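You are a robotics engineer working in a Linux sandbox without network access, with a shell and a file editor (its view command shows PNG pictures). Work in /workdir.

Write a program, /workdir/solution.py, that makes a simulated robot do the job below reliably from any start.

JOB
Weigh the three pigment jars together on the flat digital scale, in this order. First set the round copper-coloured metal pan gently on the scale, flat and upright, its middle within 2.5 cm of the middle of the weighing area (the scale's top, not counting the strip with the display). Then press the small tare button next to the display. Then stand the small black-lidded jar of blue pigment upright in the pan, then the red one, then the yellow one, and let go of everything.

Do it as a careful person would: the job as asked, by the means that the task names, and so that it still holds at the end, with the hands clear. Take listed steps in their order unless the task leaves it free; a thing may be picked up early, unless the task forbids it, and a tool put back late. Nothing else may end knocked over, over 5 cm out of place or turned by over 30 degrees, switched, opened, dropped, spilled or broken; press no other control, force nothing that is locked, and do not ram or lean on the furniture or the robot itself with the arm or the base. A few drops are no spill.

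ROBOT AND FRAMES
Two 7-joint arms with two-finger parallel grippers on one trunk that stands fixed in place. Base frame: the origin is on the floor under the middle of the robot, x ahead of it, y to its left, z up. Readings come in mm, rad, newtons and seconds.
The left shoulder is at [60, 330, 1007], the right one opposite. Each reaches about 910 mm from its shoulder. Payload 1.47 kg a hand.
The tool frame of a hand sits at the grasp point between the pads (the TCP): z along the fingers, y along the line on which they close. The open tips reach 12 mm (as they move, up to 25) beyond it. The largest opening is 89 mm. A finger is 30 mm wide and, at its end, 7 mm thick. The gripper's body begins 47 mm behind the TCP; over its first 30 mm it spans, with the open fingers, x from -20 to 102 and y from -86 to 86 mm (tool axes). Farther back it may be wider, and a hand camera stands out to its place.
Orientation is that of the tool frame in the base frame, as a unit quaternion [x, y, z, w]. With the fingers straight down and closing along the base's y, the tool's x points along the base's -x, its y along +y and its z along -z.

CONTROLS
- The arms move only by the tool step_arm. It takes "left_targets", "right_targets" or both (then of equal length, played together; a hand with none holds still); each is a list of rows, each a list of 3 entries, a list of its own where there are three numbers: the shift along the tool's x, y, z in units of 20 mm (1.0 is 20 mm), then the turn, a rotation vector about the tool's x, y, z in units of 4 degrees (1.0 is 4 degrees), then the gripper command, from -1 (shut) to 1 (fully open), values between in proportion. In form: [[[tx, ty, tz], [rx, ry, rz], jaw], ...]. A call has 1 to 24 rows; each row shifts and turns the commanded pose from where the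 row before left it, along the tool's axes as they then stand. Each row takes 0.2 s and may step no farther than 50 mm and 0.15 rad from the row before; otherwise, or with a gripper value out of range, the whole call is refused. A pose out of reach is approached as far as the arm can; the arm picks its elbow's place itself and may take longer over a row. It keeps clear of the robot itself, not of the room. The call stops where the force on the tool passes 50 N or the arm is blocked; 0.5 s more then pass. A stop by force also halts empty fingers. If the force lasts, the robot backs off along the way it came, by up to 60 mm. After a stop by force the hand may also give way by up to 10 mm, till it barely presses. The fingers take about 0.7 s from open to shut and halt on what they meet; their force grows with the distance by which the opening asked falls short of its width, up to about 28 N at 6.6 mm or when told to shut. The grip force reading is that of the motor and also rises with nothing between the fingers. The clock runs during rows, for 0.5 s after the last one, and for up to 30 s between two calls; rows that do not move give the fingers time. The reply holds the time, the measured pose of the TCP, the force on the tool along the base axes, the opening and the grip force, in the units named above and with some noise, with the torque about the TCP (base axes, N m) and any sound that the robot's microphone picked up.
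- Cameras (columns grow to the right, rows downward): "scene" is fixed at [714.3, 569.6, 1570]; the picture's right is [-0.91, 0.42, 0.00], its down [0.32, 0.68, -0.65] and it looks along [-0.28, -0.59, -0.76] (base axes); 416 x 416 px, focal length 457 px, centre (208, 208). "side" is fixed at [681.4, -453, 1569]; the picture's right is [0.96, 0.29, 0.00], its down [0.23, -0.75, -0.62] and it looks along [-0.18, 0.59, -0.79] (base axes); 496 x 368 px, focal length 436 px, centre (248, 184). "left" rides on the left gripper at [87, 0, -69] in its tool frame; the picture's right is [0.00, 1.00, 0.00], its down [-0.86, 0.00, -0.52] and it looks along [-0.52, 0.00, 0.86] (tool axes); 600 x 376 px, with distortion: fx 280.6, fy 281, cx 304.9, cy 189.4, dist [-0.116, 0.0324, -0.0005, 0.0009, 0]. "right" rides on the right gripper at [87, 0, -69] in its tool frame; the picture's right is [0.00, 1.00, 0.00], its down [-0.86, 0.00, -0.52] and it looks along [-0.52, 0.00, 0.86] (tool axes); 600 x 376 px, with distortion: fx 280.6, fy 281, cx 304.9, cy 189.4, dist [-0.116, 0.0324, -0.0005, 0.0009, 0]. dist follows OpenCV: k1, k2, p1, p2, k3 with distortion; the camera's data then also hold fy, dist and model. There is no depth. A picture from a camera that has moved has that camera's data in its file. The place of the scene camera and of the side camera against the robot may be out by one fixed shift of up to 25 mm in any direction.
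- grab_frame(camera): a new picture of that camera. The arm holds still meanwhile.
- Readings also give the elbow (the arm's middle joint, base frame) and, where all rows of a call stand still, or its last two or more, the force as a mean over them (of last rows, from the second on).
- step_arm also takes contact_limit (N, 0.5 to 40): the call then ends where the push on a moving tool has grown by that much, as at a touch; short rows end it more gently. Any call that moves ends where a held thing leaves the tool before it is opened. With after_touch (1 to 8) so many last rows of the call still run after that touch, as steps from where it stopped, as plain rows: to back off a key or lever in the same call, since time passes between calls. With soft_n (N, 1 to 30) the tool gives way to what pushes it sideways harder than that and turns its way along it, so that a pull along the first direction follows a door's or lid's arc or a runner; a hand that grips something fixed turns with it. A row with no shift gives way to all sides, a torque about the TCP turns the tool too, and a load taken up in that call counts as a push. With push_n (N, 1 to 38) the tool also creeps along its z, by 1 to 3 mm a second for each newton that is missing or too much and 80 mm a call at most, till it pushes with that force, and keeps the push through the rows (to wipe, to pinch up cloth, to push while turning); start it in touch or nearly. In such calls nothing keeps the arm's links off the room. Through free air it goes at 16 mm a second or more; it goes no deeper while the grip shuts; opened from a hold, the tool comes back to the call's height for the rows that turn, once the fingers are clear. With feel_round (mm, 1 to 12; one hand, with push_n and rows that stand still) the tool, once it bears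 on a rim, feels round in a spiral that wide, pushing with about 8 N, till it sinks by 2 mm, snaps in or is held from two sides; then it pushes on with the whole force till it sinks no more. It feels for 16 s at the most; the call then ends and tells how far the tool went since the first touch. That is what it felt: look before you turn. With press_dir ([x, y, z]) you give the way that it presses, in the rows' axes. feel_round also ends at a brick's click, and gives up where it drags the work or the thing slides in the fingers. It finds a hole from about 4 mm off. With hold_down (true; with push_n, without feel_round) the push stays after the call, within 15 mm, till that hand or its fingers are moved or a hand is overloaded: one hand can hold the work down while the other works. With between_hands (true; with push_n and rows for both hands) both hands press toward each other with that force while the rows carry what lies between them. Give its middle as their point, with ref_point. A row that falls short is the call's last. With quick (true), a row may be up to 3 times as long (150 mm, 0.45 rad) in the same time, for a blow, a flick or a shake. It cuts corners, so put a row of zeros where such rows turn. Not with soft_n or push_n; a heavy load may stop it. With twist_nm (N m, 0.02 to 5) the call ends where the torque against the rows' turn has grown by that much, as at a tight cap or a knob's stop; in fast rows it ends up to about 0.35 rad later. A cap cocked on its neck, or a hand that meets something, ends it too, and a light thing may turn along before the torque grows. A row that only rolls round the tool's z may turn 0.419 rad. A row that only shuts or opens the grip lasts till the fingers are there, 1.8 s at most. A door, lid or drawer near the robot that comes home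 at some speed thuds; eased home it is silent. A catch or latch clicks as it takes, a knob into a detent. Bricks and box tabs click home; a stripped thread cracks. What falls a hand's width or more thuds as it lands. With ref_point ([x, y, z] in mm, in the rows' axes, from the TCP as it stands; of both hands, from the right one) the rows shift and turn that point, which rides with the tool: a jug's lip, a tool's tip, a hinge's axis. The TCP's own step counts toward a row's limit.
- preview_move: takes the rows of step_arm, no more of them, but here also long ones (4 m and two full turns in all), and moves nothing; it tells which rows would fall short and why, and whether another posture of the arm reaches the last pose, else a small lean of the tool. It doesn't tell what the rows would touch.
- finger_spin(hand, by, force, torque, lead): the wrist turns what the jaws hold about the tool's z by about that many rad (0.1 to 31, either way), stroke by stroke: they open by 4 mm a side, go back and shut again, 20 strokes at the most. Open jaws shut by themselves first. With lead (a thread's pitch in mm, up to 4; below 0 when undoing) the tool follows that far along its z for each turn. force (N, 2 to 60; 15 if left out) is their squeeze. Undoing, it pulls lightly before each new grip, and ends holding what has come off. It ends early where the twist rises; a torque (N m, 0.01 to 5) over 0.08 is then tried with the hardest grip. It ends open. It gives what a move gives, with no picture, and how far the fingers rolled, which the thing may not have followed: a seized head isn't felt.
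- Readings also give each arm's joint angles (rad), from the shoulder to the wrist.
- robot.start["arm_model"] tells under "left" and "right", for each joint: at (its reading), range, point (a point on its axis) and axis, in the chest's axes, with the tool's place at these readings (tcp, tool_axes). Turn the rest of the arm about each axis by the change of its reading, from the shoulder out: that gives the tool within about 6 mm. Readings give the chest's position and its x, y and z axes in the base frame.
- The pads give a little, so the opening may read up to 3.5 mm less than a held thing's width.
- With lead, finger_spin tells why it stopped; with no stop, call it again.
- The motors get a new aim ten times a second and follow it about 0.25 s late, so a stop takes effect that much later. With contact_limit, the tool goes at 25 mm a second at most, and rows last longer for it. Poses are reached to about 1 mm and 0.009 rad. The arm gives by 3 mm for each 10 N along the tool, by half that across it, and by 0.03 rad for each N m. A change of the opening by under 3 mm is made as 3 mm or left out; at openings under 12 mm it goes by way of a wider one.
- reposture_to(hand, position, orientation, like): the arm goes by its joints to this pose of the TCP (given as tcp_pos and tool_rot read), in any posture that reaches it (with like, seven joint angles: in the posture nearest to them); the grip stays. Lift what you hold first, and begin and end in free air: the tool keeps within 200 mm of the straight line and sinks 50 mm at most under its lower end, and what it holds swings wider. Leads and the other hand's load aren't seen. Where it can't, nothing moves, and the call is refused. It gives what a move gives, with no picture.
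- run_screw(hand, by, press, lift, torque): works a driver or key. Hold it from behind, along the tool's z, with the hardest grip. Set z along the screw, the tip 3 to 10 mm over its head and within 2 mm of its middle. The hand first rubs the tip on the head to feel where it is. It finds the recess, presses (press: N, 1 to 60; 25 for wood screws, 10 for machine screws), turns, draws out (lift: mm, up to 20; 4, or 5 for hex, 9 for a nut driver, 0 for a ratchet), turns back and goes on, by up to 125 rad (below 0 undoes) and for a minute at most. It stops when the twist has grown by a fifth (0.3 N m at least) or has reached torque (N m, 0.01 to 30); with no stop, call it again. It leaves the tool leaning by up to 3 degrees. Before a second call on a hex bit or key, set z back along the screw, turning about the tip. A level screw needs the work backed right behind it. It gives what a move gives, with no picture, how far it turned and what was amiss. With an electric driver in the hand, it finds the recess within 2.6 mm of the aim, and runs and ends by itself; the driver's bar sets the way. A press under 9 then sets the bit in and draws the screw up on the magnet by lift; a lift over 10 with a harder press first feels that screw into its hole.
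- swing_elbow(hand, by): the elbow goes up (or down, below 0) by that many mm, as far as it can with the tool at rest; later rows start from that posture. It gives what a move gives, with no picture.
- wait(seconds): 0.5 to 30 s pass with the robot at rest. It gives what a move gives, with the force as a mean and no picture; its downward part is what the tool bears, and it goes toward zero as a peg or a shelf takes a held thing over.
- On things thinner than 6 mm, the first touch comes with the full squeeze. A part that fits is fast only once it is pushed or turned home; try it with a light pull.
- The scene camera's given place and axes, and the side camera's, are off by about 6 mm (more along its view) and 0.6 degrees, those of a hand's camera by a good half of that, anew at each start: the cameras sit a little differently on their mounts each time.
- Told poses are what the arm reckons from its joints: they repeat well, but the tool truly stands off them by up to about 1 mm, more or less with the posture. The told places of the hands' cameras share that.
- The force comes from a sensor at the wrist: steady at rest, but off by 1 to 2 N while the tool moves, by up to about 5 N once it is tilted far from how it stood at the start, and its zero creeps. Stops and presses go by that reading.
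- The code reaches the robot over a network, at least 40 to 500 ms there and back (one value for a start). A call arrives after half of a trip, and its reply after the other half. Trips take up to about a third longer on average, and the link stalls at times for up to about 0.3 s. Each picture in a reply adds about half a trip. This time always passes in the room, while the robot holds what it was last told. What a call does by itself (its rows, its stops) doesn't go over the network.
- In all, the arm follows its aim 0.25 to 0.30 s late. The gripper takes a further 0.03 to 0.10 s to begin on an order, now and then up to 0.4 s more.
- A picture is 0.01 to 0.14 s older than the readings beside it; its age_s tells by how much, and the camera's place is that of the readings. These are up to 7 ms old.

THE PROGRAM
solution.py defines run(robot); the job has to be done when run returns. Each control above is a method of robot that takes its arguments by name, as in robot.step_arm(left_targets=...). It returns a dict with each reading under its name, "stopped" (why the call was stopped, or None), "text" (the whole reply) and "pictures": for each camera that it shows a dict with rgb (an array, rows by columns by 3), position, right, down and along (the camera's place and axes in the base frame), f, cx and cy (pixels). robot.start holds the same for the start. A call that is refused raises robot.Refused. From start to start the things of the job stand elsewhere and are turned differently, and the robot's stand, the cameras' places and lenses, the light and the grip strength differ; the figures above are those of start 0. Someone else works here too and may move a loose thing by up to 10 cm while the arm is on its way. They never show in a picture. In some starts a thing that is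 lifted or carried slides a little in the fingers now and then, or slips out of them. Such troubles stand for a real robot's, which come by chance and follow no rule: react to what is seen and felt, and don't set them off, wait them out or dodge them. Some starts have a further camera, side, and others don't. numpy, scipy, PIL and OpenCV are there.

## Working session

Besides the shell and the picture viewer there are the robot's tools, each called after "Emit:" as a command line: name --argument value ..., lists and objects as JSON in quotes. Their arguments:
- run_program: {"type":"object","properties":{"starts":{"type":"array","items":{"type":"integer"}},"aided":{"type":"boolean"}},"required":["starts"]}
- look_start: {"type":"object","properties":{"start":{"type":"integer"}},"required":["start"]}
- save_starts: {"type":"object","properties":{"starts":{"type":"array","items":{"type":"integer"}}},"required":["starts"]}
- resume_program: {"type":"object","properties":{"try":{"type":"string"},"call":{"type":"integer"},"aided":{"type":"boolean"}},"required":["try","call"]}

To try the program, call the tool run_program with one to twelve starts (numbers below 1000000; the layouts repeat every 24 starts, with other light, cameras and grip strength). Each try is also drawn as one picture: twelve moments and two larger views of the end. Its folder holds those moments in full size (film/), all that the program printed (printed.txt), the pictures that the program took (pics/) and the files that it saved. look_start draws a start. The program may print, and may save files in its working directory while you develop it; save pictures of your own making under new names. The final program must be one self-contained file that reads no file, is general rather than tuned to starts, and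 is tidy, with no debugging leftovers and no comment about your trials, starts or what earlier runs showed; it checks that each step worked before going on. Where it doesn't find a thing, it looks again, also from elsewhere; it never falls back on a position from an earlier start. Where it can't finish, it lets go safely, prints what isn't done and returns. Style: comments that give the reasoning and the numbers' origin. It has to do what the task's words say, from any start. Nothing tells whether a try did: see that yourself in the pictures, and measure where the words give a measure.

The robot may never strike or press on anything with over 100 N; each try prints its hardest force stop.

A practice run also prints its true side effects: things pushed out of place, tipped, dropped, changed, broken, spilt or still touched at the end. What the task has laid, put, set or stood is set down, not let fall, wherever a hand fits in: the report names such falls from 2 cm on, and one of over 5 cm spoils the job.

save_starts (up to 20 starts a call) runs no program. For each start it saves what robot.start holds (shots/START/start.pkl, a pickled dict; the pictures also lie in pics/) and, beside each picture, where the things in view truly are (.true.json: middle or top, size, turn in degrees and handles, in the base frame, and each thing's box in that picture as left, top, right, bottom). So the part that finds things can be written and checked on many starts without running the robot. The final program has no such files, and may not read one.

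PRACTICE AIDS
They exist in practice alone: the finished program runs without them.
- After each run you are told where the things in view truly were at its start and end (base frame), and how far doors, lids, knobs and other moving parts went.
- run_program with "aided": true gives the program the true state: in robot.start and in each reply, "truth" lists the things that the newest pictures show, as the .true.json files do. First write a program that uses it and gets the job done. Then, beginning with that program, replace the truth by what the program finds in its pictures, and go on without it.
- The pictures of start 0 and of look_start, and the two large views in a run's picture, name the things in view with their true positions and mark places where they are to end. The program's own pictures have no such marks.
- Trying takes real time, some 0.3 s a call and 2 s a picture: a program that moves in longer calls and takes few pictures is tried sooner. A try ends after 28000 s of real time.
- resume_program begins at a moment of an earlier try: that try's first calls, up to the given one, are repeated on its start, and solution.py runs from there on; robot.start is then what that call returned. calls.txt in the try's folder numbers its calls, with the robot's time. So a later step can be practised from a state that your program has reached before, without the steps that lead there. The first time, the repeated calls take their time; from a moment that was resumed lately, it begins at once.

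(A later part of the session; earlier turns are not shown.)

```bash
cd /workdir/dev; cat parts/1_things.py parts/2_vision.py
```

```text
"""Weigh three pigment jars: pan onto the scale, tare, then the blue, red and yellow jar.

Only the hand cameras are used: they come close, and they can be calibrated on the spot.
Every place, the table's height too, is measured anew in each run; only the things' shapes
are known beforehand. Lengths are in mm, angles in degrees, forces in N, in the base frame.
"""
from collections import Counter, namedtuple
from copy import copy
from functools import partial
from itertools import combinations, product

import cv2
import numpy as np
from scipy.ndimage import gaussian_filter1d, maximum_filter
from scipy.optimize import least_squares, linear_sum_assignment
from scipy.spatial.transform import Rotation

UP = np.array([0.0, 0.0, 1.0])

# ---------------------------------------------------------------------------------------
# The things. Outer sizes are the items' own; the details are read off rectified close-ups.
# ---------------------------------------------------------------------------------------
JARS = ("blue", "red", "yellow")        # in the order that the job asks for
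JAR_R, JAR_H = 28.0, 72.0
LID_R, LID_FOOT = 26.4, 60.0            # the lid's radius and the height of its lower edge
SHOULDER, PIGMENT_TOP = 50.0, 42.0      # heights of the glass's full width and of the powder
PAN_R, PAN_H = 90.0, 60.0
PAN_FLOOR = 6.0                         # height of the inner floor
PAN_INNER_R = 84.0                      # the wall tapers; this is at the fingertips' depth
SCALE_HALF = np.array([110.0, 85.0])    # its x runs from the display to the far end
SCALE_H, SCALE_CORNER = 18.0, 18.0
WEIGHING_MIDDLE = np.array([18.0, 0.0, SCALE_H])
DISPLAY, DISPLAY_HALF = np.array([-86.0, 0.0, SCALE_H]), np.array([12.3, 30.2])
BUTTON, BUTTON_R = np.array([-86.0, -55.0, SCALE_H + 2.0]), 8.0
TIN_R, TIN_H = 45.0, 125.0
BRUSH_LEAN = 30.0                       # a brush that lies across the tin leans this much
ROUND = {"pan": (PAN_R, PAN_H), "bowl": (80.0, 51.0), "tin": (TIN_R, TIN_H),
         "brush": (16.0, 120.0),        # the part above the tin, stout enough for a bunch
         **{colour: (JAR_R, JAR_H) for colour in JARS}}


class Trouble(Exception):
    """A step did not work out; the text says what was seen or felt."""


def heading(angle):
    """Level unit vector(s) at this angle from the x axis."""
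    a = np.radians(angle)
    return np.stack([np.cos(a), np.sin(a), np.zeros_like(a)], -1)


def bearing(vector):
    return np.degrees(np.arctan2(vector[..., 1], vector[..., 0]))


def level_length(vector):
    return np.hypot(vector[..., 0], vector[..., 1])


def wrap(angle):
    return (angle + 180.0) % 360.0 - 180.0


def ramp(value, low, high):
    """0 up to low, 1 from high on, and straight in between."""
    return np.clip((value - low) / (high - low), 0.0, 1.0)


def turned(yaw, pitch=0.0):
    return Rotation.from_euler("ZY", [yaw, pitch], degrees=True).as_matrix()


def corner_distance(a, b):
    """Signed distance to a solid, from the signed distances to two of its square faces."""
    return np.hypot(np.maximum(a, 0), np.maximum(b, 0)) + np.minimum(np.maximum(a, b), 0)


class Thing:
    """A rigid thing of known shape: the middle of its underside and its axes."""

    def __init__(self, kind, foot, axes=None):
        self.kind = kind
        self.foot = np.array(foot, float)
        self.axes = np.eye(3) if axes is None else axes

    def world(self, points):
        return self.foot + np.asarray(points) @ self.axes.T

    def local(self, points):
        return (points - self.foot) @ self.axes

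    @property
    def height(self):
        return SCALE_H if self.kind == "scale" else ROUND[self.kind][1]

    @property
    def middle(self):
        return self.world(UP * self.height / 2)

    @property
    def lean(self):
        return np.degrees(np.arccos(np.clip(self.axes[2, 2], -1, 1)))

    def moved(self, step):
        """Shifted by step[:3] and turned about its middle by the rotation vector step[3:]."""
        axes = Rotation.from_rotvec(step[3:], degrees=True).as_matrix() @ self.axes
        return Thing(self.kind, self.middle + step[:3] - axes[:, 2] * self.height / 2, axes)

    def distance(self, points):
        """From the points to its surface, below zero inside."""
        p = self.local(points)
        above = np.abs(p[..., 2] - self.height / 2) - self.height / 2
        if self.kind == "scale":
            beside = np.abs(p[..., :2]) - SCALE_HALF
            return corner_distance(corner_distance(beside[..., 0], beside[..., 1]), above)
        radius = level_length(p)
        beside = radius - ROUND[self.kind][0]
        if self.kind == "pan":
            wall = corner_distance(np.maximum(beside, PAN_INNER_R - radius), above)
            return np.minimum(wall, corner_distance(beside, p[..., 2] - PAN_FLOOR))
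        return corner_distance(beside, above)

    def edges(self, eye):
        """Points and directions (own axes) along the edges that show from the eye."""
        if self.kind == "scale":
            parts = [rectangle(UP * SCALE_H, SCALE_HALF - 1, SCALE_CORNER, 16),
                     rectangle(DISPLAY, DISPLAY_HALF, 2, 10),
                     circle(BUTTON, BUTTON_R, np.arange(0, 360, 30))]
        elif self.kind in JARS:
            parts = jar_edges(self.local(eye))
        else:   # The rims are thin and many-sided; they show 1 mm inside the outer size.
            parts = [circle(UP * self.height, ROUND[self.kind][0] - 1, np.arange(0, 360, 2.5))]
        if self.kind == "tin":
            parts += flanks(self.local(eye), TIN_R, np.linspace(5, TIN_H, 25))
        return tuple(np.vstack(part) for part in zip(*parts))


def circle(middle, radius, angles):
    return middle + radius * heading(angles), heading(angles + 90.0)


def rectangle(middle, half, corner, count):
    """Points and directions along a level rectangle's sides, leaving out the corners."""
    points, directions = [], []
    for side in range(4):
        out, along = heading(90.0 * side), heading(90.0 * side + 90)
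        steps = np.linspace(-1, 1, count)[:, None] * (half[1 - side % 2] - corner)
        points.append(middle + out * half[side % 2] + steps * along)
        directions.append(np.tile(along, (count, 1)))
    return np.vstack(points), np.vstack(directions)


def facing_angles(eye, radius, shares):
    """Angles round a cylinder on the side that faces the eye; shares of +-1 are its outline."""
    if level_length(eye) < 1.3 * radius:        # seen end on, the side is too thin to use
        return np.zeros(0)
    return bearing(eye) + np.degrees(np.arccos(radius / level_length(eye))) * np.asarray(shares)


def flanks(eye, radius, heights):
    """The two straight edges of a cylinder's outline."""
    return [(radius * out + heights[:, None] * UP, np.tile(UP, (len(heights), 1)))
            for out in heading(facing_angles(eye, radius, [-1, 1]))]


def jar_edges(eye):
    """The lid's top and the glass's foot are rounded off, so they show 0.7 mm smaller."""
    whole, near = np.arange(0, 360, 8), facing_angles(eye, JAR_R, np.linspace(-0.9, 0.9, 9))
    return [circle(UP * (JAR_H - 0.5), LID_R - 0.7, whole if eye[2] > JAR_H else near),
            circle(UP * LID_FOOT, LID_R, near),
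            circle(UP * 2.5, JAR_R - 0.7, whole if eye[2] < 0 else near),
            *flanks(eye, LID_R, np.linspace(LID_FOOT + 1, JAR_H - 2, 3)),
            *flanks(eye, JAR_R, np.linspace(6, SHOULDER - 4, 7))]


def unhidden(points, eye, others):
    """Whether the eye sees each point past the other things; steps are under a wall's width."""
    towards = (eye - points) / np.linalg.norm(eye - points, axis=-1, keepdims=True)
    line = points[..., None, :] + np.arange(3.0, 130.0, 5.0)[:, None] * towards[..., None, :]
    free = np.ones(points.shape[:-1], bool)
    for other in others:
        free &= other.distance(line).min(axis=-1) > 0
    return free


# ---------------------------------------------------------------------------------------
# Pictures
# ---------------------------------------------------------------------------------------
CAMERA_PLACE = np.array([87.0, 0.0, -69.0])     # in the tool frame, from the robot's data
CAMERA_AXES = np.array([[0, 1, 0], [-0.855, 0, -0.518], [-0.518, 0, 0.855]]).T
# A finger's thickness by distance from its tip: 7 mm is given, the rest is from pictures.
FINGER_PROFILE = ((0, 7), (17, 7), (19, 13), (36, 14), (46, 24), (60, 34), (80, 42))
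FINGER_HALF_WIDTH = 15.0


def tip_reach(opening):
    """How far the tips stand beyond the TCP: they swing on an arc from 25 (shut) to 12 mm."""
    return np.interp(opening, [30, 56, 70, 89], [25, 22, 19, 12])


class Camera:
    """What is learnt about a hand camera in this run."""

    def __init__(self):
        self.mount = np.zeros(6)    # shift and rotation vector (rad) off its told place
        self.gain = np.ones(3)      # makes grey things grey and the table's green value 110


class View:
    """One picture of a hand camera, with the means to look up places in it."""

    def __init__(self, picture, camera, opening):
        self.camera = camera
        self.rgb = np.asarray(picture["rgb"], np.float32)
        self.told_place = np.asarray(picture["position"], float)
        self.told_axes = np.array([picture[k] for k in ("right", "down", "along")], float).T
        self.focal = np.array([picture["f"], picture.get("fy", picture["f"])])
        self.centre = np.array([picture["cx"], picture["cy"]])
        self.dist = np.asarray(picture.get("dist", np.zeros(5)), float)
        self.clear = self.beside_fingers(opening)
        self.layers = None

    @property
    def eye(self):
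        return self.told_place + self.told_axes @ self.camera.mount[:3]

    @property
    def axes(self):
        return self.told_axes @ cv2.Rodrigues(self.camera.mount[3:])[0]

    def through_lens(self, points):
        """Pixels of points given in the camera's axes; those behind it land far outside."""
        depth = np.maximum(points[..., 2], 1e-3)
        x, y = np.clip(points[..., 0] / depth, -4, 4), np.clip(points[..., 1] / depth, -4, 4)
        k1, k2, p1, p2, k3 = self.dist
        r2 = x * x + y * y
        radial = 1 + r2 * (k1 + r2 * (k2 + r2 * k3))
        bent = np.stack([x * radial + 2 * p1 * x * y + p2 * (r2 + 2 * x * x),
                         y * radial + 2 * p2 * x * y + p1 * (r2 + 2 * y * y)], -1)
        return bent * self.focal + self.centre

    def project(self, points):
        return self.through_lens((points - self.eye) @ self.axes)

    def rays(self, pixels):
        """Directions, in the camera's axes, in which these pixels look."""
        bent = (np.reshape(pixels, (-1, 1, 2)) - self.centre) / self.focal
        flat = cv2.undistortPointsIter(bent, np.eye(3), self.dist, None, None, (3, 30, 1e-6))
        return np.c_[flat[:, 0], np.ones(len(flat))]

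    def at_height(self, directions, z):
        """Where lines of sight (base axes) meet the level z."""
        eye = self.eye
        return eye + directions * (z - eye[2]) / np.minimum(directions[..., 2:], -1e-3)

    def beside_fingers(self, opening):
        """1 where the hand's own fingers leave the view free, allowing for the mount's error."""
        mask = np.ones(self.rgb.shape[:2], np.float32)
        slack, width = 3.0, FINGER_HALF_WIDTH + 4
        for side, piece in product((-1, 1), zip(FINGER_PROFILE, FINGER_PROFILE[1:])):
            corners = np.array([[x, side * (opening / 2 + y), tip_reach(opening) + slack - back]
                                for back, thick in piece
                                for x in (-width, width) for y in (-slack, thick + 2 * slack)])
            pixels = self.through_lens((corners - CAMERA_PLACE) @ CAMERA_AXES)
            cv2.fillConvexPoly(mask, cv2.convexHull(pixels.astype(np.int32)), 0)
        return mask

    def layer(self, name):
        """How much (0 to 1) each pixel looks like a material, or "tone" for finding edges.

        Log ratios of the channels hardly change with shade. In pictures of these things,
        (red/green, green/blue) lies near (0, 0) for lids, scale and bowl, between (0.2, 0.25)
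        and (0.4, 0.85) for the wood, to the red side of that for copper, beyond 0.7 in the
        first for red pigment, and over 1 or under -0.2 in the second for yellow and blue.
        """
        if self.layers is None:
            log = np.log(cv2.GaussianBlur(self.rgb, (0, 0), 0.8) * np.float32(self.camera.gain) + 8)
            u, v = log[..., 0] - log[..., 1], log[..., 1] - log[..., 2]
            redness = u - 0.35 * v
            blue = ramp(0.5 * u - v, 0.15, 0.3) * (1 - ramp(u, 0.25, 0.4))
            copper = ramp(redness, 0.2, 0.3) * (1 - blue)
            yellow = ramp(v - 1.5 * u, 0.35, 0.6) * ramp(u, -0.05, 0.05)
            warm = ramp(u + v, 0.25, 0.45)
            grey = (1 - warm) * (1 - blue) * (1 - copper)
            self.layers = {"blue": blue, "yellow": yellow, "red": ramp(redness, 0.45, 0.7),
                           "copper": copper, "grey": grey,
                           "white": grey * ramp(log[..., 1], np.log(90), np.log(130)),
                           "wood": warm * (1 - copper) * (1 - yellow),
                           "tone": np.dstack([log.mean(2), u, 0.7 * v])}
        return self.layers[name]

    def sample(self, name, points):
        """A material's share at these points, and whether (1 or 0) each is in view."""
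        pixels = self.project(points)
        seen = pick(self.clear, pixels) > 0.99
        return pick(self.layer(name), pixels) * seen, seen.astype(np.float32)


def pick(image, pixels):
    """The image's values at these (column, row) places, zero outside it."""
    if pixels.size == 0:
        return np.zeros(pixels.shape[:-1] + image.shape[2:], np.float32)
    grid = np.float32(pixels).reshape(len(pixels), -1, 2)
    return cv2.remap(image, grid, None, cv2.INTER_LINEAR).reshape(pixels.shape[:-1] + image.shape[2:])


def matched_marks(views):
    """For each pair of views, the rays to the paint spots and grain that both of them show."""
    sift = cv2.SIFT_create(1000, contrastThreshold=0.015, enable_precise_upscale=True)
    marks = []
    for view in views:
        grey = view.rgb @ np.float32([0.1, 0.4, 0.5])      # paint stands out from wood in blue
        grey = np.uint8(np.clip(grey * 100 / max(np.median(grey), 1), 0, 255))
        points, looks = sift.detectAndCompute(grey, np.uint8(view.clear))
        if len(points) > 1:
            marks.append((view, view.rays([p.pt for p in points]), looks))
    pairs = []
    for (one, rays, looks), (other, other_rays, other_looks) in combinations(marks, 2):
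        matches = np.array([(best.queryIdx, best.trainIdx)
                            for best, second in cv2.BFMatcher().knnMatch(looks, other_looks, 2)
                            if best.distance < 0.8 * second.distance])     # Lowe's ratio test
        if len(matches):
            pairs.append((one, rays[matches[:, 0]], other, other_rays[matches[:, 1]]))
    return pairs
< truncated lines 325-354 >
...np.sum(level_length(misses(z)) < 12))
    guess = np.r_[height, np.zeros(6 * len(cameras))]
    for gate in (20, 5, 2.5):       # from what the told mounts allow to two or three pixels
        kept = level_length(misses(guess[0])) < gate
        if kept.sum() < 60:
            raise Trouble("too few marks on the table agree between the pictures")
        guess = least_squares(residuals, guess, loss="soft_l1", args=(kept,)).x
        residuals(guess, kept)
    marks = landings(guess[0])[0][kept]
    for camera in cameras:
        balance_colours(camera, [view for view in views if view.camera is camera], marks)
    return guess[0], marks


def balance_colours(camera, views, marks):
    """Among the marks most is wood; what is far less warm is scale, bowl and lids: grey."""
    low, high = np.percentile(marks, [2, 98], axis=0)
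    points = np.random.default_rng(0).uniform(low, high, (20000, 3))
    colours = np.vstack([pick(view.rgb, pixels)[pick(view.clear, pixels) > 0.99]
                         for view in views for pixels in [view.project(points)]]) + 4
    warmth = np.log(colours[:, 0] / colours[:, 2])
    greys = colours[warmth < max(np.median(warmth) - 0.55, np.percentile(warmth, 3))]
    camera.gain = np.median(greys[:, 1:2] / greys, axis=0) * 114 / np.median(colours[:, 1])


# ---------------------------------------------------------------------------------------
# Finding things: roughly by their colours on a map, then exactly by their edges
# ---------------------------------------------------------------------------------------
CELL = 3.0      # of the maps, which cover all that the arms can reach ahead of the robot
MAP = np.stack(np.meshgrid(np.arange(120, 1000, CELL), np.arange(-850, 850, CELL), [0.0],
                           indexing="ij"), -1)[:, :, 0]


def material_map(views, material, z):
    """A material's mean share at level z. What lies at that level is sharp, the rest smeared."""
    share, seen = np.sum([view.sample(material, MAP + z * UP) for view in views], axis=0)
    return share / (seen + 0.1)


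def on_map(places):
    """The (column, row) of places on a map."""
    return (places - MAP[0, 0])[..., 1::-1] / CELL


def table_top(views, height, marks):
    """A map that is 1 among the marks on the wood. Colour alone won't do: the floor is brown too."""
    cells = on_map(marks)
    cells = cells[pick(material_map(views, "wood", height), cells) > 0.6]
    return cv2.fillConvexPoly(np.zeros(MAP.shape[:2], np.float32), cv2.convexHull(np.int32(cells)), 1)


def patch_contrast(shares, distance, band):
    """Mean share inside an outline less that in a band around it, for each place on the map.

    distance gives the signed distance of points from the outline."""
    steps = np.arange(-55, 56) * CELL       # room for the scale, the largest thing
    apart = distance(np.stack(np.meshgrid(steps, steps, [0.0], indexing="ij"), -1)[:, :, 0])
    inside, around = apart < -1, (apart > 2) & (apart < 2 + band)
    return cv2.filter2D(shares, -1, inside / inside.sum() - around / around.sum())


def peaks(scores, least, count):
    """The best local maxima over the map, as places at height 0."""
    found = np.argwhere((scores >= least) & (scores == maximum_filter(scores, 11)))
    return [MAP[i, j] for i, j in sorted(found, key=lambda at: -scores[tuple(at)])[:count]]


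def discs(shares, radius, least, count=1, where=1.0):
    return peaks(where * patch_contrast(shares, lambda p: level_length(p) - radius, 12), least, count)


PROFILE = np.arange(-30, 30.1, 0.5)     # pixels across an edge that are searched


def edge_profiles(view, thing, steps, others):
    """Across each visible edge: the picture's edge strength, and the pixels moved per step."""
    points, directions = thing.edges(view.eye)
    pixels = view.project(thing.world(points))
    along = view.project(thing.world(points + 0.5 * directions)) - pixels
    across = along[:, ::-1] * [1, -1] / (np.linalg.norm(along, axis=1, keepdims=True) + 1e-9)
    shifts = np.stack([np.sum((view.project(thing.moved(0.05 * step).world(points)) - pixels)
                              * across, axis=1) / 0.05 for step in steps], axis=1)
    line = pixels[:, None] + PROFILE[:, None] * across[:, None]
    before, after = line - across[:, None], line + across[:, None]
    usable = pick(view.clear, before) * pick(view.clear, after) > 0.99
    step = np.linalg.norm(pick(view.layer("tone"), after) - pick(view.layer("tone"), before), axis=2)
    strength = usable * step / (step + 0.2)     # levels off, so no single glare decides
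    shown = usable[:, len(PROFILE) // 2] & unhidden(thing.world(points), view.eye, others)
    return strength[shown], shifts[shown]


def climb(score, count, rounds=7, tries=300):
    """Cross-entropy search for the best `count` numbers, each expected within about +-1."""
    random = np.random.default_rng(0)
    best, spread = np.zeros(count), np.eye(count)
    for done in range(rounds):
        trials = random.multivariate_normal(best, spread, tries)
        trials[0] = best
        elite = trials[np.argsort(-score(trials, 0.55 ** done))[:tries // 8]]
        best, spread = elite.mean(axis=0), 0.8 * np.cov(elite.T) + 0.2 * spread
    return best


def fit_edges(views, thing, steps, others=()):
    """Move a thing onto the pictures' edges; return it and the share of its edges that show.

    Each row of steps (as for Thing.moved) is a way in which the thing may well be off."""
    support = 0.0
    for window in (None, 4.0, 2.5, 2.0):        # a wide search, then ever nearer edges (pixels)
        strength, shifts = (np.vstack(part) for part in
                            zip(*[edge_profiles(view, thing, steps, others) for view in views]))
        if len(strength) < 15:
            return thing, 0.0
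        if window is None:
            amounts = strongest_overlay(strength, shifts)
        else:
            amounts, support = nearest_overlay(strength, shifts, window)
        thing = thing.moved(amounts @ steps)
    return thing, support


def strongest_overlay(strength, shifts):
    """The amounts of each step that gather most edge strength, searched from blurred to sharp."""
    def score(trials, width):
        blurred = gaussian_filter1d(strength, 1 + 0.6 * width * np.linalg.norm(shifts, axis=1).mean())
        at = np.rint((trials @ shifts.T - PROFILE[0]) / (PROFILE[1] - PROFILE[0])).astype(int)
        return blurred[np.arange(len(shifts)), np.clip(at, 0, len(PROFILE) - 1)].mean(axis=1)

    return climb(score, shifts.shape[1])


def nearest_overlay(strength, shifts, window):
    """Robust least squares onto the strongest edge within the window, and the share that agrees."""
    near = strength * (np.abs(PROFILE) <= window)
    top = near.max(axis=1)
    crest = np.maximum(near - 0.9 * top[:, None], 0) + 1e-9
    offsets = crest @ PROFILE / crest.sum(axis=1)
    real = ramp(top, 0.25, 0.45)        # wood grain and noise stay under about 0.35
    amounts = np.zeros(shifts.shape[1])
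    for tolerance in (window, window / 2, 1.0):
        weighted = shifts.T * real / (1 + ((offsets - shifts @ amounts) / tolerance) ** 2)
        amounts = np.linalg.solve(weighted @ shifts + 2 * np.eye(len(amounts)), weighted @ offsets)
    return amounts, np.mean(real * (np.abs(offsets - shifts @ amounts) < 1.75))


def freedoms(x=0.0, y=0.0, z=0.0, about_x=0.0, about_y=0.0, about_z=0.0, axes=np.eye(3)):
    """Steps for fit_edges: so far along and about each of these axes."""
    sizes = np.array([x, y, z, about_x, about_y, about_z])
    return (np.kron(np.eye(2), axes.T) * sizes[:, None])[sizes > 0]


def best_fit(fits, least):
    thing, support = max(fits, key=lambda fit: fit[1], default=(None, 0.0))
    return thing if support > least else None


def find_scale(views, table, pans, known):
    """A grey rectangle; with the pan on it, it is also sought under that, turned as last seen."""
    grey = material_map(views, "grey", table + SCALE_H)
    yaws = np.arange(-90, 90, 10)
    scores = [patch_contrast(grey, lambda p, yaw=yaw: (np.abs(p @ turned(yaw))[..., :2]
                                                      - SCALE_HALF).max(axis=-1), 15)
              for yaw in yaws]
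    best = np.argmax([score.max() for score in scores])
    # The outline is the same both ways round; the display's and button's edges decide.
    guesses = [Thing("scale", place + table * UP, turned(yaws[best] + half))
               for place in peaks(scores[best], 0.4, 1) for half in (0, 180)]
    for scale, pan in product(known, pans):
        shift = (pan.foot - scale.world(WEIGHING_MIDDLE)) * [1, 1, 0]
        guesses += [scale, Thing("scale", scale.foot + shift, scale.axes)]
    return best_fit([fit_edges(views, guess, freedoms(5, 5, about_z=4), pans) for guess in guesses], 0.5)


def find_bowl(views, table, scale):
    radius, height = ROUND["bowl"]
    white = material_map(views, "white", table + height)
    white[scale.distance(MAP + table * UP) <= 0] = 0        # its steel can glare white
    return [Thing("bowl", place + table * UP) for place in discs(white, radius - 2, 0.35)]


def find_tin(views, table, wood):
    """The blue tin, and a brush in each direction in which the wood behind is hidden."""
    # Its inside is too dark to look blue, so it also counts that no wood shows through it.
    blue = cv2.blur(material_map(views, "blue", table + 10), (25, 25))
    solid = 1 - np.max([material_map(views, "wood", table + h) for h in (5, 60, 120)], axis=0)
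    shape = patch_contrast(solid ** 2, lambda p: level_length(p) - TIN_R, 12)
    for place in peaks(shape * ramp(blue, 0.1, 0.3), 0.2, 1):
        tin, _ = fit_edges(views, Thing("tin", place + table * UP), freedoms(8, 8))
        found = [tin]
        for yaw in np.arange(0.0, 360.0, 10.0):
            brush = Thing("brush", tin.world((TIN_R - 6) * heading(yaw) + TIN_H * UP),
                          turned(yaw, BRUSH_LEAN))
            points = brush.world(np.linspace(20, 90, 15)[:, None] * UP)
            shown = expected = 0.0
            for view in views:
                backed = pick(wood, on_map(view.at_height(points - view.eye, table))) > 0.5
                share, seen = view.sample("wood", points)
                shown, expected = shown + share @ backed, expected + seen @ backed
            if shown <= 0.6 * expected:     # holds too where no view can tell
                found.append(brush)
        return found
    return []


def find_pan(views, table):
    """Its rim is a copper disc, whether it stands on the table, the scale or aslant on both."""
    fits = [fit_edges(views, Thing("pan", place + z * UP), freedoms(5, 5, 6, 4, 4))
            for z in (table, table + SCALE_H)
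            for place in discs(material_map(views, "copper", z + PAN_H), PAN_R, 0.15)]
    return best_fit(fits, 0.55)


def lid_share(views, jar, others):
    """How much of the lid's top looks grey."""
    points = jar.world(np.vstack([r * heading(np.arange(0, 360, 30)) for r in (10, 20)]) + JAR_H * UP)
    return mean_share(views, "grey", lambda eye: points, others)


def side_share(views, jar, material, low, high, others):
    """How much of the jar's side between these heights looks like the material."""
    def side(eye):
        out = LID_R * heading(facing_angles(jar.local(eye), JAR_R, np.linspace(-0.8, 0.8, 9)))
        return jar.world((out[:, None] + np.linspace(low, high, 6)[:, None] * UP).reshape(-1, 3))

    return mean_share(views, material, side, others)


def pigment_share(views, jar, colour, others):
    """The label covers up to about half of it, and from above the glass mirrors the table."""
    return side_share(views, jar, colour, 5, PIGMENT_TOP - 2, others)


def is_plausible(views, jar, others):
    """It is not inside another thing, nor end for end, with pigment showing in the lid's place."""
    return (all(other.distance(jar.middle) > JAR_R - 8 for other in others)
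            and all(side_share(views, jar, colour, LID_FOOT + 2, JAR_H - 2, others) < 0.2 for colour in JARS))


def mean_share(views, material, points_for, others):
    total = count = 0.0
    for view in views:
        points = points_for(view.eye)
        free = unhidden(points, view.eye, others)
        share, seen = view.sample(material, points)
        total, count = total + share @ free, count + seen @ free
    return total / (count + 1)


def find_standing_jars(views, levels, where, others):
    """All upright jars, whatever their colour, on any of these levels.

    A lid is grey from every view; cubing the share dims what is so only from some."""
    fits = [fit_edges(views, Thing(JARS[0], place + z * UP), freedoms(4, 4, 1), others) for z in levels
            for place in discs(material_map(views, "grey", z + JAR_H) ** 3, LID_R, 0.15, 10, where)]
    jars = []
    for jar, support in sorted(fits, key=lambda fit: -fit[1]):
        if (support > 0.65 and lid_share(views, jar, others) > 0.6 and is_plausible(views, jar, others)
                and all(level_length(jar.foot - other.foot) > JAR_R for other in jars)):
            jars.append(jar)
    return jars


def find_fallen_jar(views, colour, levels, where, others):
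    """A jar that leans, lies or stands on its lid: each is tried on each spot of its colour."""
    core = PIGMENT_TOP / 2 * UP
    attitudes = ((45, 8, freedoms(5, 5, 4, 10, 10, 10)), (90, 12, freedoms(7, 7, 1, about_z=12)),
                 (180, 1, freedoms(7, 7, 1)))
    fits = []
    for z, (lean, directions, steps) in product(levels, attitudes):
        z -= min((np.array([[JAR_R, 0, 0], [LID_R, 0, JAR_H]]) - core) @ turned(0, lean)[2])
        for place, yaw in product(discs(material_map(views, colour, z), JAR_R, 0.1, 3, where),
                                  np.linspace(0, 360, directions, endpoint=False)):
            axes = turned(yaw, lean)
            guess = Thing(colour, place + z * UP - axes @ core, axes)
            fits.append(fit_edges(views, guess, steps, others))
    # A fallen jar shows over 0.85 of its edges; the best of so many wrong guesses up to 0.7.
    return best_fit([(jar, support) for jar, support in fits
                     if support > 0.72 and pigment_share(views, jar, colour, others) > 0.15
                     and is_plausible(views, jar, others)], 0)


def text_width(view, scale):
    """The width of the display's text, or None where it cannot be made out."""
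    step = 0.5
    down, across = (np.arange(-half + 3, half - 3, step) for half in DISPLAY_HALF)
    points = np.stack(np.meshgrid(down, across, [0.0], indexing="ij"), -1)[:, :, 0]
    pixels = view.project(scale.world(DISPLAY + points))
    light = cv2.GaussianBlur(pick(view.rgb, pixels).mean(axis=2), (0, 0), 1) + 1
    paper = cv2.morphologyEx(light, cv2.MORPH_CLOSE, np.ones((21, 21)))    # wider than a digit
    ink = (1 - light / paper).max(axis=0)
    if pick(view.clear, pixels).min() < 0.99 or ink.max() < 0.15:
        return None
    return step * np.ptp(np.flatnonzero(ink > (ink.max() + ink.min()) / 2))
```

```bash
cd /workdir/dev; sed -n 135,175p parts/2_vision.py; cat parts/3_arm.py
```

```text
                            for best, second in cv2.BFMatcher().knnMatch(looks, other_looks, 2)
                            if best.distance < 0.8 * second.distance])     # Lowe's ratio test
        if len(matches):
            pairs.append((one, rays[matches[:, 0]], other, other_rays[matches[:, 1]]))
    return pairs


def calibrate(views):
    """Find the cameras' mounts and colour casts; return the table's height and marks on it.

    A mark on the table must land on the same spot from every view. As the hands turn and
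    tilt between the views, that settles both the mounts and the height.
    """
    pairs = matched_marks(views)
    if not pairs:
        raise Trouble("the pictures show no table")
    cameras = list(dict.fromkeys(view.camera for view in views))
    usual = np.array([3, 3, 5, 0.005, 0.005, 0.005])       # the mounts' stated errors

    def landings(z):
        return np.hstack([[one.at_height(rays @ one.axes.T, z),
                           other.at_height(other_rays @ other.axes.T, z)]
                          for one, rays, other, other_rays in pairs])

    def misses(z):
        return np.subtract(*landings(z))[:, :2]

    def residuals(guess, kept):
        for camera, mount in zip(cameras, guess[1:].reshape(-1, 6)):
            camera.mount = mount * usual
        return np.r_[misses(guess[0])[kept].ravel(), 2 * guess[1:]]

    lowest = min(view.eye[2] for view in views)
    height = max(np.arange(lowest - 700, lowest - 100, 4),
                 key=lambda z: np.sum(level_length(misses(z)) < 12))
    guess = np.r_[height, np.zeros(6 * len(cameras))]
    for gate in (20, 5, 2.5):       # from what the told mounts allow to two or three pixels
        kept = level_length(misses(guess[0])) < gate
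        if kept.sum() < 60:
            raise Trouble("too few marks on the table agree between the pictures")
        guess = least_squares(residuals, guess, loss="soft_l1", args=(kept,)).x
# ---------------------------------------------------------------------------------------
# The arms. A pose is [x, y, z, yaw, tilt, roll]: with all angles zero the fingers point
# down and the camera is on the side away from the robot; tilt swings the fingertips toward
# the camera's side (which lifts the camera and adds reach), roll swings them to the left.
# ---------------------------------------------------------------------------------------
WIDE_OPEN = 89.0
ROW_SHIFT, ROW_TURN, MOST_ROWS = 20.0, 4.0, 24      # step_arm's units and its limit
# (mm, degrees) for each row of 0.2 s; the limits are 50 mm and 8.6 degrees.
BRISK, STEADY, SLOW, CREEP = (36.0, 7.0), (22.0, 5.0), (5.0, 2.0), (1.5, 1.0)
FINGERS_DOWN = np.diag([1.0, -1.0, -1.0])


def tool_axes(poses):
    angles = np.asarray(poses)[..., 3:] * [1, -1, 1]
    turns = Rotation.from_euler("ZYX", angles.reshape(-1, 3), degrees=True).as_matrix()
    return (turns @ FINGERS_DOWN).reshape(angles.shape[:-1] + (3, 3))


def raised(poses, by):
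    return np.asarray(poses) + np.multiply.outer(by, [0, 0, 1.0, 0, 0, 0])


def into_tool(thing, pose):
    """The thing as the tool at this pose has it, in the tool's frame."""
    axes = tool_axes(pose)
    return Thing(thing.kind, (thing.foot - pose[:3]) @ axes, axes.T @ thing.axes)


def out_of_tool(held, pose):
    axes = tool_axes(pose)
    return Thing(held.kind, pose[:3] + axes @ held.foot, axes @ held.axes)


def landing_pose(held, spot, yaw, lying):
    """The pose, at this yaw, with which the held thing stands upright on the spot, or lies there."""
    up, foot = held.axes[:, 2], held.foot
    if lying:
        up = np.cross(up, [0, np.copysign(1, -up[0]), 0])
        foot = held.middle - JAR_R * up
    pose = np.r_[spot, yaw, np.degrees([np.arctan2(up[0], -up[2]), 0])]
    if held.kind == "pan":      # its wall, and with it the fingers, are not upright
        pose[4:] = np.degrees([np.arcsin(up[0]), np.arctan2(-up[1], -up[2])])
    pose[:3] -= tool_axes(pose) @ foot
    return pose


def leg_lengths(corners, pace):
    """How many rows each leg between these poses takes."""
    legs = np.diff(corners, axis=0)
    return np.maximum(np.linalg.norm(legs[:, :3], axis=1) / pace[0],
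                      np.linalg.norm(legs[:, 3:], axis=1) / pace[1])


def hand_balls(opening):
    """Balls [x, y, z, radius] in the tool's frame that make up the hand, from its given sizes."""
    balls = [(*CAMERA_PLACE, 23), (62, 0, -100, 18),            # camera and its bracket
             (-45, 0, -105, 30), (0, 0, -130, 48), (0, 0, -165, 52), (0, 0, -205, 50),
             (0, 0, -247, 55)]
    for side in (-1, 1):
        balls += [(0, side * (opening / 2 + 22), -64, 20), (0, side * 22, -70, 22),
                  (0, side * 28, -98, 38)]
        for back in (3.5, 13, 24, 34, 46, 58):
            r = np.interp(back, *np.transpose(FINGER_PROFILE)) / 2
            balls += [(x * max(FINGER_HALF_WIDTH - r, 0), side * (opening / 2 + r),
                       tip_reach(opening) - back, r) for x in (-1, 0, 1)]
    return np.unique(balls, axis=0)


def load_balls(held):
    """Points (balls of no size) round a held thing's foot, waist and top, in the tool's frame."""
    radius, height = ROUND[held.kind]
    ring = radius * heading(np.linspace(0, 360, 8 + int(radius / 4), endpoint=False))
    points = held.world(np.vstack([ring[::3] / 2, ring, ring + UP * height / 2, ring + UP * height]))
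    return np.c_[points, np.zeros(len(points))]


def clearance(poses, balls, distance):
    """Least room between the balls, carried by the tool, and the surroundings, for each pose."""
    centres = poses[..., None, :3] + balls[:, :3] @ np.swapaxes(tool_axes(poses), -1, -2)
    return (distance(centres) - balls[:, 3]).min(axis=-1)


def crowding(room, least, ample):
    """A cost: 0 with ample room, 1 with the least that will do, and forbidding below that."""
    return ramp(-room, -ample, -least) ** 2 + FORBIDDEN * (room < least)


FORBIDDEN = 1000.0


# For each way: the strain and the centres of the arm's balls at each step, the joints at the end.
Rehearsal = namedtuple("Rehearsal", "strain links joints")


class Link:
    """The robot and its latest readings."""

    def __init__(self, robot):
        self.robot = robot
        self.readings = robot.start

    def call(self, control, **arguments):
        try:
            reply = getattr(self.robot, control)(**arguments)
        except self.robot.Refused as refusal:
            raise Trouble(f"the robot refused {control}: {refusal}") from refusal
        self.readings = {**self.readings, **reply}
        return reply


class Arm:
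    """One arm with its hand and camera: readings, plain moves and a model of its joints."""

    def __init__(self, link, side):
        self.link, self.side = link, side
        self.outward = 1.0 if side == "left" else -1.0
        self.camera = Camera()
        self.jaw = 1.0
        self.held = None        # the thing in the fingers, in the tool's frame
        self.foreseen = {}      # stands in for the readings in a copy that is used for planning
        self.model = {k: np.array(v, float) for k, v in link.readings["arm_model"][side].items()}
        shoulder, elbow, wrist = self.model["point"][[0, 3, 4]]
        self.full_span = np.linalg.norm(elbow - shoulder) + np.linalg.norm(wrist - elbow)
        self.shoulder = self.chain(self.read("joint angles")[None])[2][0, 0]

    def read(self, name):
        return np.array(self.foreseen.get(name, self.link.readings[f"{self.side}_{name}"]), float)

    @property
    def opening(self):
        return float(self.read("finger_gap"))

    @property
    def pace(self):
        return STEADY if self.held else BRISK

    @property
    def pose(self):
        """The yaw is counted as the last joint is wound, so that turning never crosses its stop."""
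        place = self.read("tcp_pos")
        turn = Rotation.from_quat(self.read("tool_rot")) * Rotation.from_matrix(FINGERS_DOWN)
        yaw, pitch, roll = turn.as_euler("ZYX", degrees=True)
        sense = -np.sign(self.model["axis"][6] @ self.model["tool_axes"][2])
        wound = self.facing(place) + sense * np.degrees(self.read("joint angles")[6])
        return np.r_[place, wound + wrap(yaw - wound), -pitch, roll]

    def facing(self, place):
        """The yaw at which the last joint is near its middle when the hand is at this place."""
        return bearing(place[..., :3] - self.shoulder)

    def stretch(self, places):
        """A rough cost for working at these places: with the fingers down, the arm reaches 720 mm."""
        return crowding(720 - level_length(places - self.shoulder), 0, 100)

    def unwound(self, pose):
        """The same pose with its yaw within half a turn of that."""
        facing = self.facing(pose)
        return np.r_[pose[:3], facing + wrap(pose[3] - facing), pose[4:]]

    def aloft(self, height):
        """The pose above the hand at this height or more; a stretched arm has to draw in for it."""
        pose = self.pose
        pose[2] = max(pose[2], height)
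        poses = pose - np.outer(np.arange(0, 121, 15), np.r_[heading(self.facing(pose)), 0, 0, 0])
        strain = self.rehearse(np.linspace(self.pose, poses, 5, axis=1)).strain
        return poses[np.argmax(strain[:, -1] < FORBIDDEN)]

    def view(self, reply):
        return View(reply["pictures"][self.side], self.camera, self.opening)

    def look(self):
        return self.view(self.link.call("grab_frame", camera=self.side))

    def rows(self, poses):
        poses = np.vstack([self.pose, *poses])
        axes = tool_axes(poses)
        shifts = np.einsum("nji,nj->ni", axes[:-1], np.diff(poses[:, :3], axis=0))
        turns = Rotation.from_matrix(np.swapaxes(axes[:-1], 1, 2) @ axes[1:]).as_rotvec(degrees=True)
        return [[(shift / ROW_SHIFT).tolist(), (turn / ROW_TURN).tolist(), self.jaw]
                for shift, turn in zip(shifts, turns)]

    def step(self, rows, **options):
        return self.link.call("step_arm", **{f"{self.side}_targets": rows}, **options)["stopped"]

    def drive(self, corners, pace, **options):
        """Go through these poses in straight legs; return why the robot stopped, if it did."""
        corners = np.vstack([self.pose, *corners])
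        poses = [pose for a, b, rows in zip(corners, corners[1:], leg_lengths(corners, pace))
                 for pose in np.linspace(a, b, int(np.ceil(rows)) + 1)[1:]]
        for first in range(0, len(poses), MOST_ROWS - 1):
            piece = poses[first:first + MOST_ROWS - 1]
            stopped = self.step(self.rows(piece + piece[-1:]), **options)   # one row to settle
            if stopped:
                return stopped
        return None

    def go(self, corners, pace, **options):
        """Like drive, where nothing should be met and the last pose has to be reached."""
        stopped = self.drive(corners, pace, **options)
        short = np.linalg.norm(self.pose[:3] - corners[-1][:3])
        if stopped or short > 8:        # the robot is good to 1 or 2 mm where it can reach
            raise Trouble(f"the {self.side} hand ended {short:.0f} mm off its aim ({stopped})")

    def set_opening(self, opening):
        self.jaw = 2 * opening / WIDE_OPEN - 1
        self.step([[[0, 0, 0], [0, 0, 0], self.jaw]] * 2)

    def steady_force(self):
        """The upward force on the hand at rest, where the sensor is at its best."""
        self.link.call("wait", seconds=0.5)
        return self.read("contact_force")[2]

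    def chain(self, joints):
        """For each row of joint angles: the TCP, the tool's axes, the joints' points and axes."""
        turn = np.tile(np.transpose(self.link.readings["chest axes"]), (len(joints), 1, 1))
        shift = np.array(self.link.readings["chest position"])
        points, axes = [], []
        for point, axis, angles in zip(self.model["point"], self.model["axis"],
                                       (joints - self.model["at"]).T):
            points.append(turn @ point + shift)
            axes.append(turn @ axis)
            turn = turn @ Rotation.from_rotvec(angles[:, None] * axis).as_matrix()
            shift = points[-1] - turn @ point
        return (turn @ self.model["tcp"] + shift, turn @ self.model["tool_axes"].T,
                np.stack(points, axis=1), np.stack(axes, axis=1))

    def rehearse(self, ways):
        """Follow many ways (way, step, pose) on the model.

        The robot spends its spare joint on moving the joints least, those near a stop above all."""
        joints = np.tile(self.read("joint angles"), (len(ways), 1))
        tcp, tool, points, axes = self.chain(joints)
        strains, balls = [], []
        for poses in np.swapaxes(ways, 0, 1):
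            wanted = tool_axes(poses)
            for _ in range(3):      # Newton steps, in metres and radians
                error = np.c_[(poses[:, :3] - tcp) / 1000,
                              np.cross(tool, wanted, axis=1).sum(axis=2) / 2]
                slopes = np.concatenate([np.cross(axes, tcp[:, None] - points) / 1000, axes], axis=2)
                willing = slopes * np.clip(self.leeway(joints) / 0.6, 0.05, 1)[..., None] ** 2
                damped = np.swapaxes(slopes, 1, 2) @ willing + 1e-5 * np.eye(6)
                change = willing @ np.linalg.solve(damped, error[..., None])
                joints = joints + np.clip(change[..., 0], -0.4, 0.4)
                tcp, tool, points, axes = self.chain(joints)
            missed = np.linalg.norm(poses[:, :3] - tcp, axis=1) > 2
            strains.append(self.strain(joints, points) + FORBIDDEN * missed)
            balls.append(arm_balls(points, axes))
        return Rehearsal(np.stack(strains, axis=1), np.stack(balls, axis=1), joints)

    def after(self, way, opening, held=None):
        """A copy of the arm as it will be at the end of this way, to plan on from there."""
        later = copy(self)
        later.held = held
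        later.foreseen = {"tcp_pos": way[-1][:3], "finger_gap": opening,
                          "tool_rot": Rotation.from_matrix(tool_axes(way[-1])).as_quat(),
                          "joint angles": self.rehearse(np.array([way])).joints[0]}
        return later

    def leeway(self, joints):
        low, high = self.model["range"].T
        return np.minimum(joints - low, high - joints)

    def strain(self, joints, points):
        """A cost for being near full stretch, tightly folded, a joint's stop or a straight wrist."""
        span = np.linalg.norm(points[:, 4] - points[:, 0], axis=1)
        return (crowding(self.full_span - span, 9, 50) + crowding(span, 200, 300)
                + crowding(self.leeway(joints).min(axis=1), 0.06, 0.5)
                + crowding(joints[:, 5], 0.2, 0.6))     # at 0 the elbow would swing round


ARM_RADIUS = 55.0       # the links are about 100 mm thick


def arm_balls(points, axes):
    """Centres of balls along the upper arm and forearm; elbow and wrist bulge along their axes."""
    shoulder, elbow, wrist = points[:, 0], points[:, 3], points[:, 4]
    return np.stack([shoulder + (elbow - shoulder) * share for share in (0.6, 0.8)]
                    + [elbow + (wrist - elbow) * share for share in np.linspace(0, 1, 9)]
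                    + [place + side * axes[:, joint] for side in (-55, 55) for place, joint in
                       ((elbow, 3), (wrist, 5), (0.8 * wrist + 0.2 * elbow, 5))], axis=1)
```

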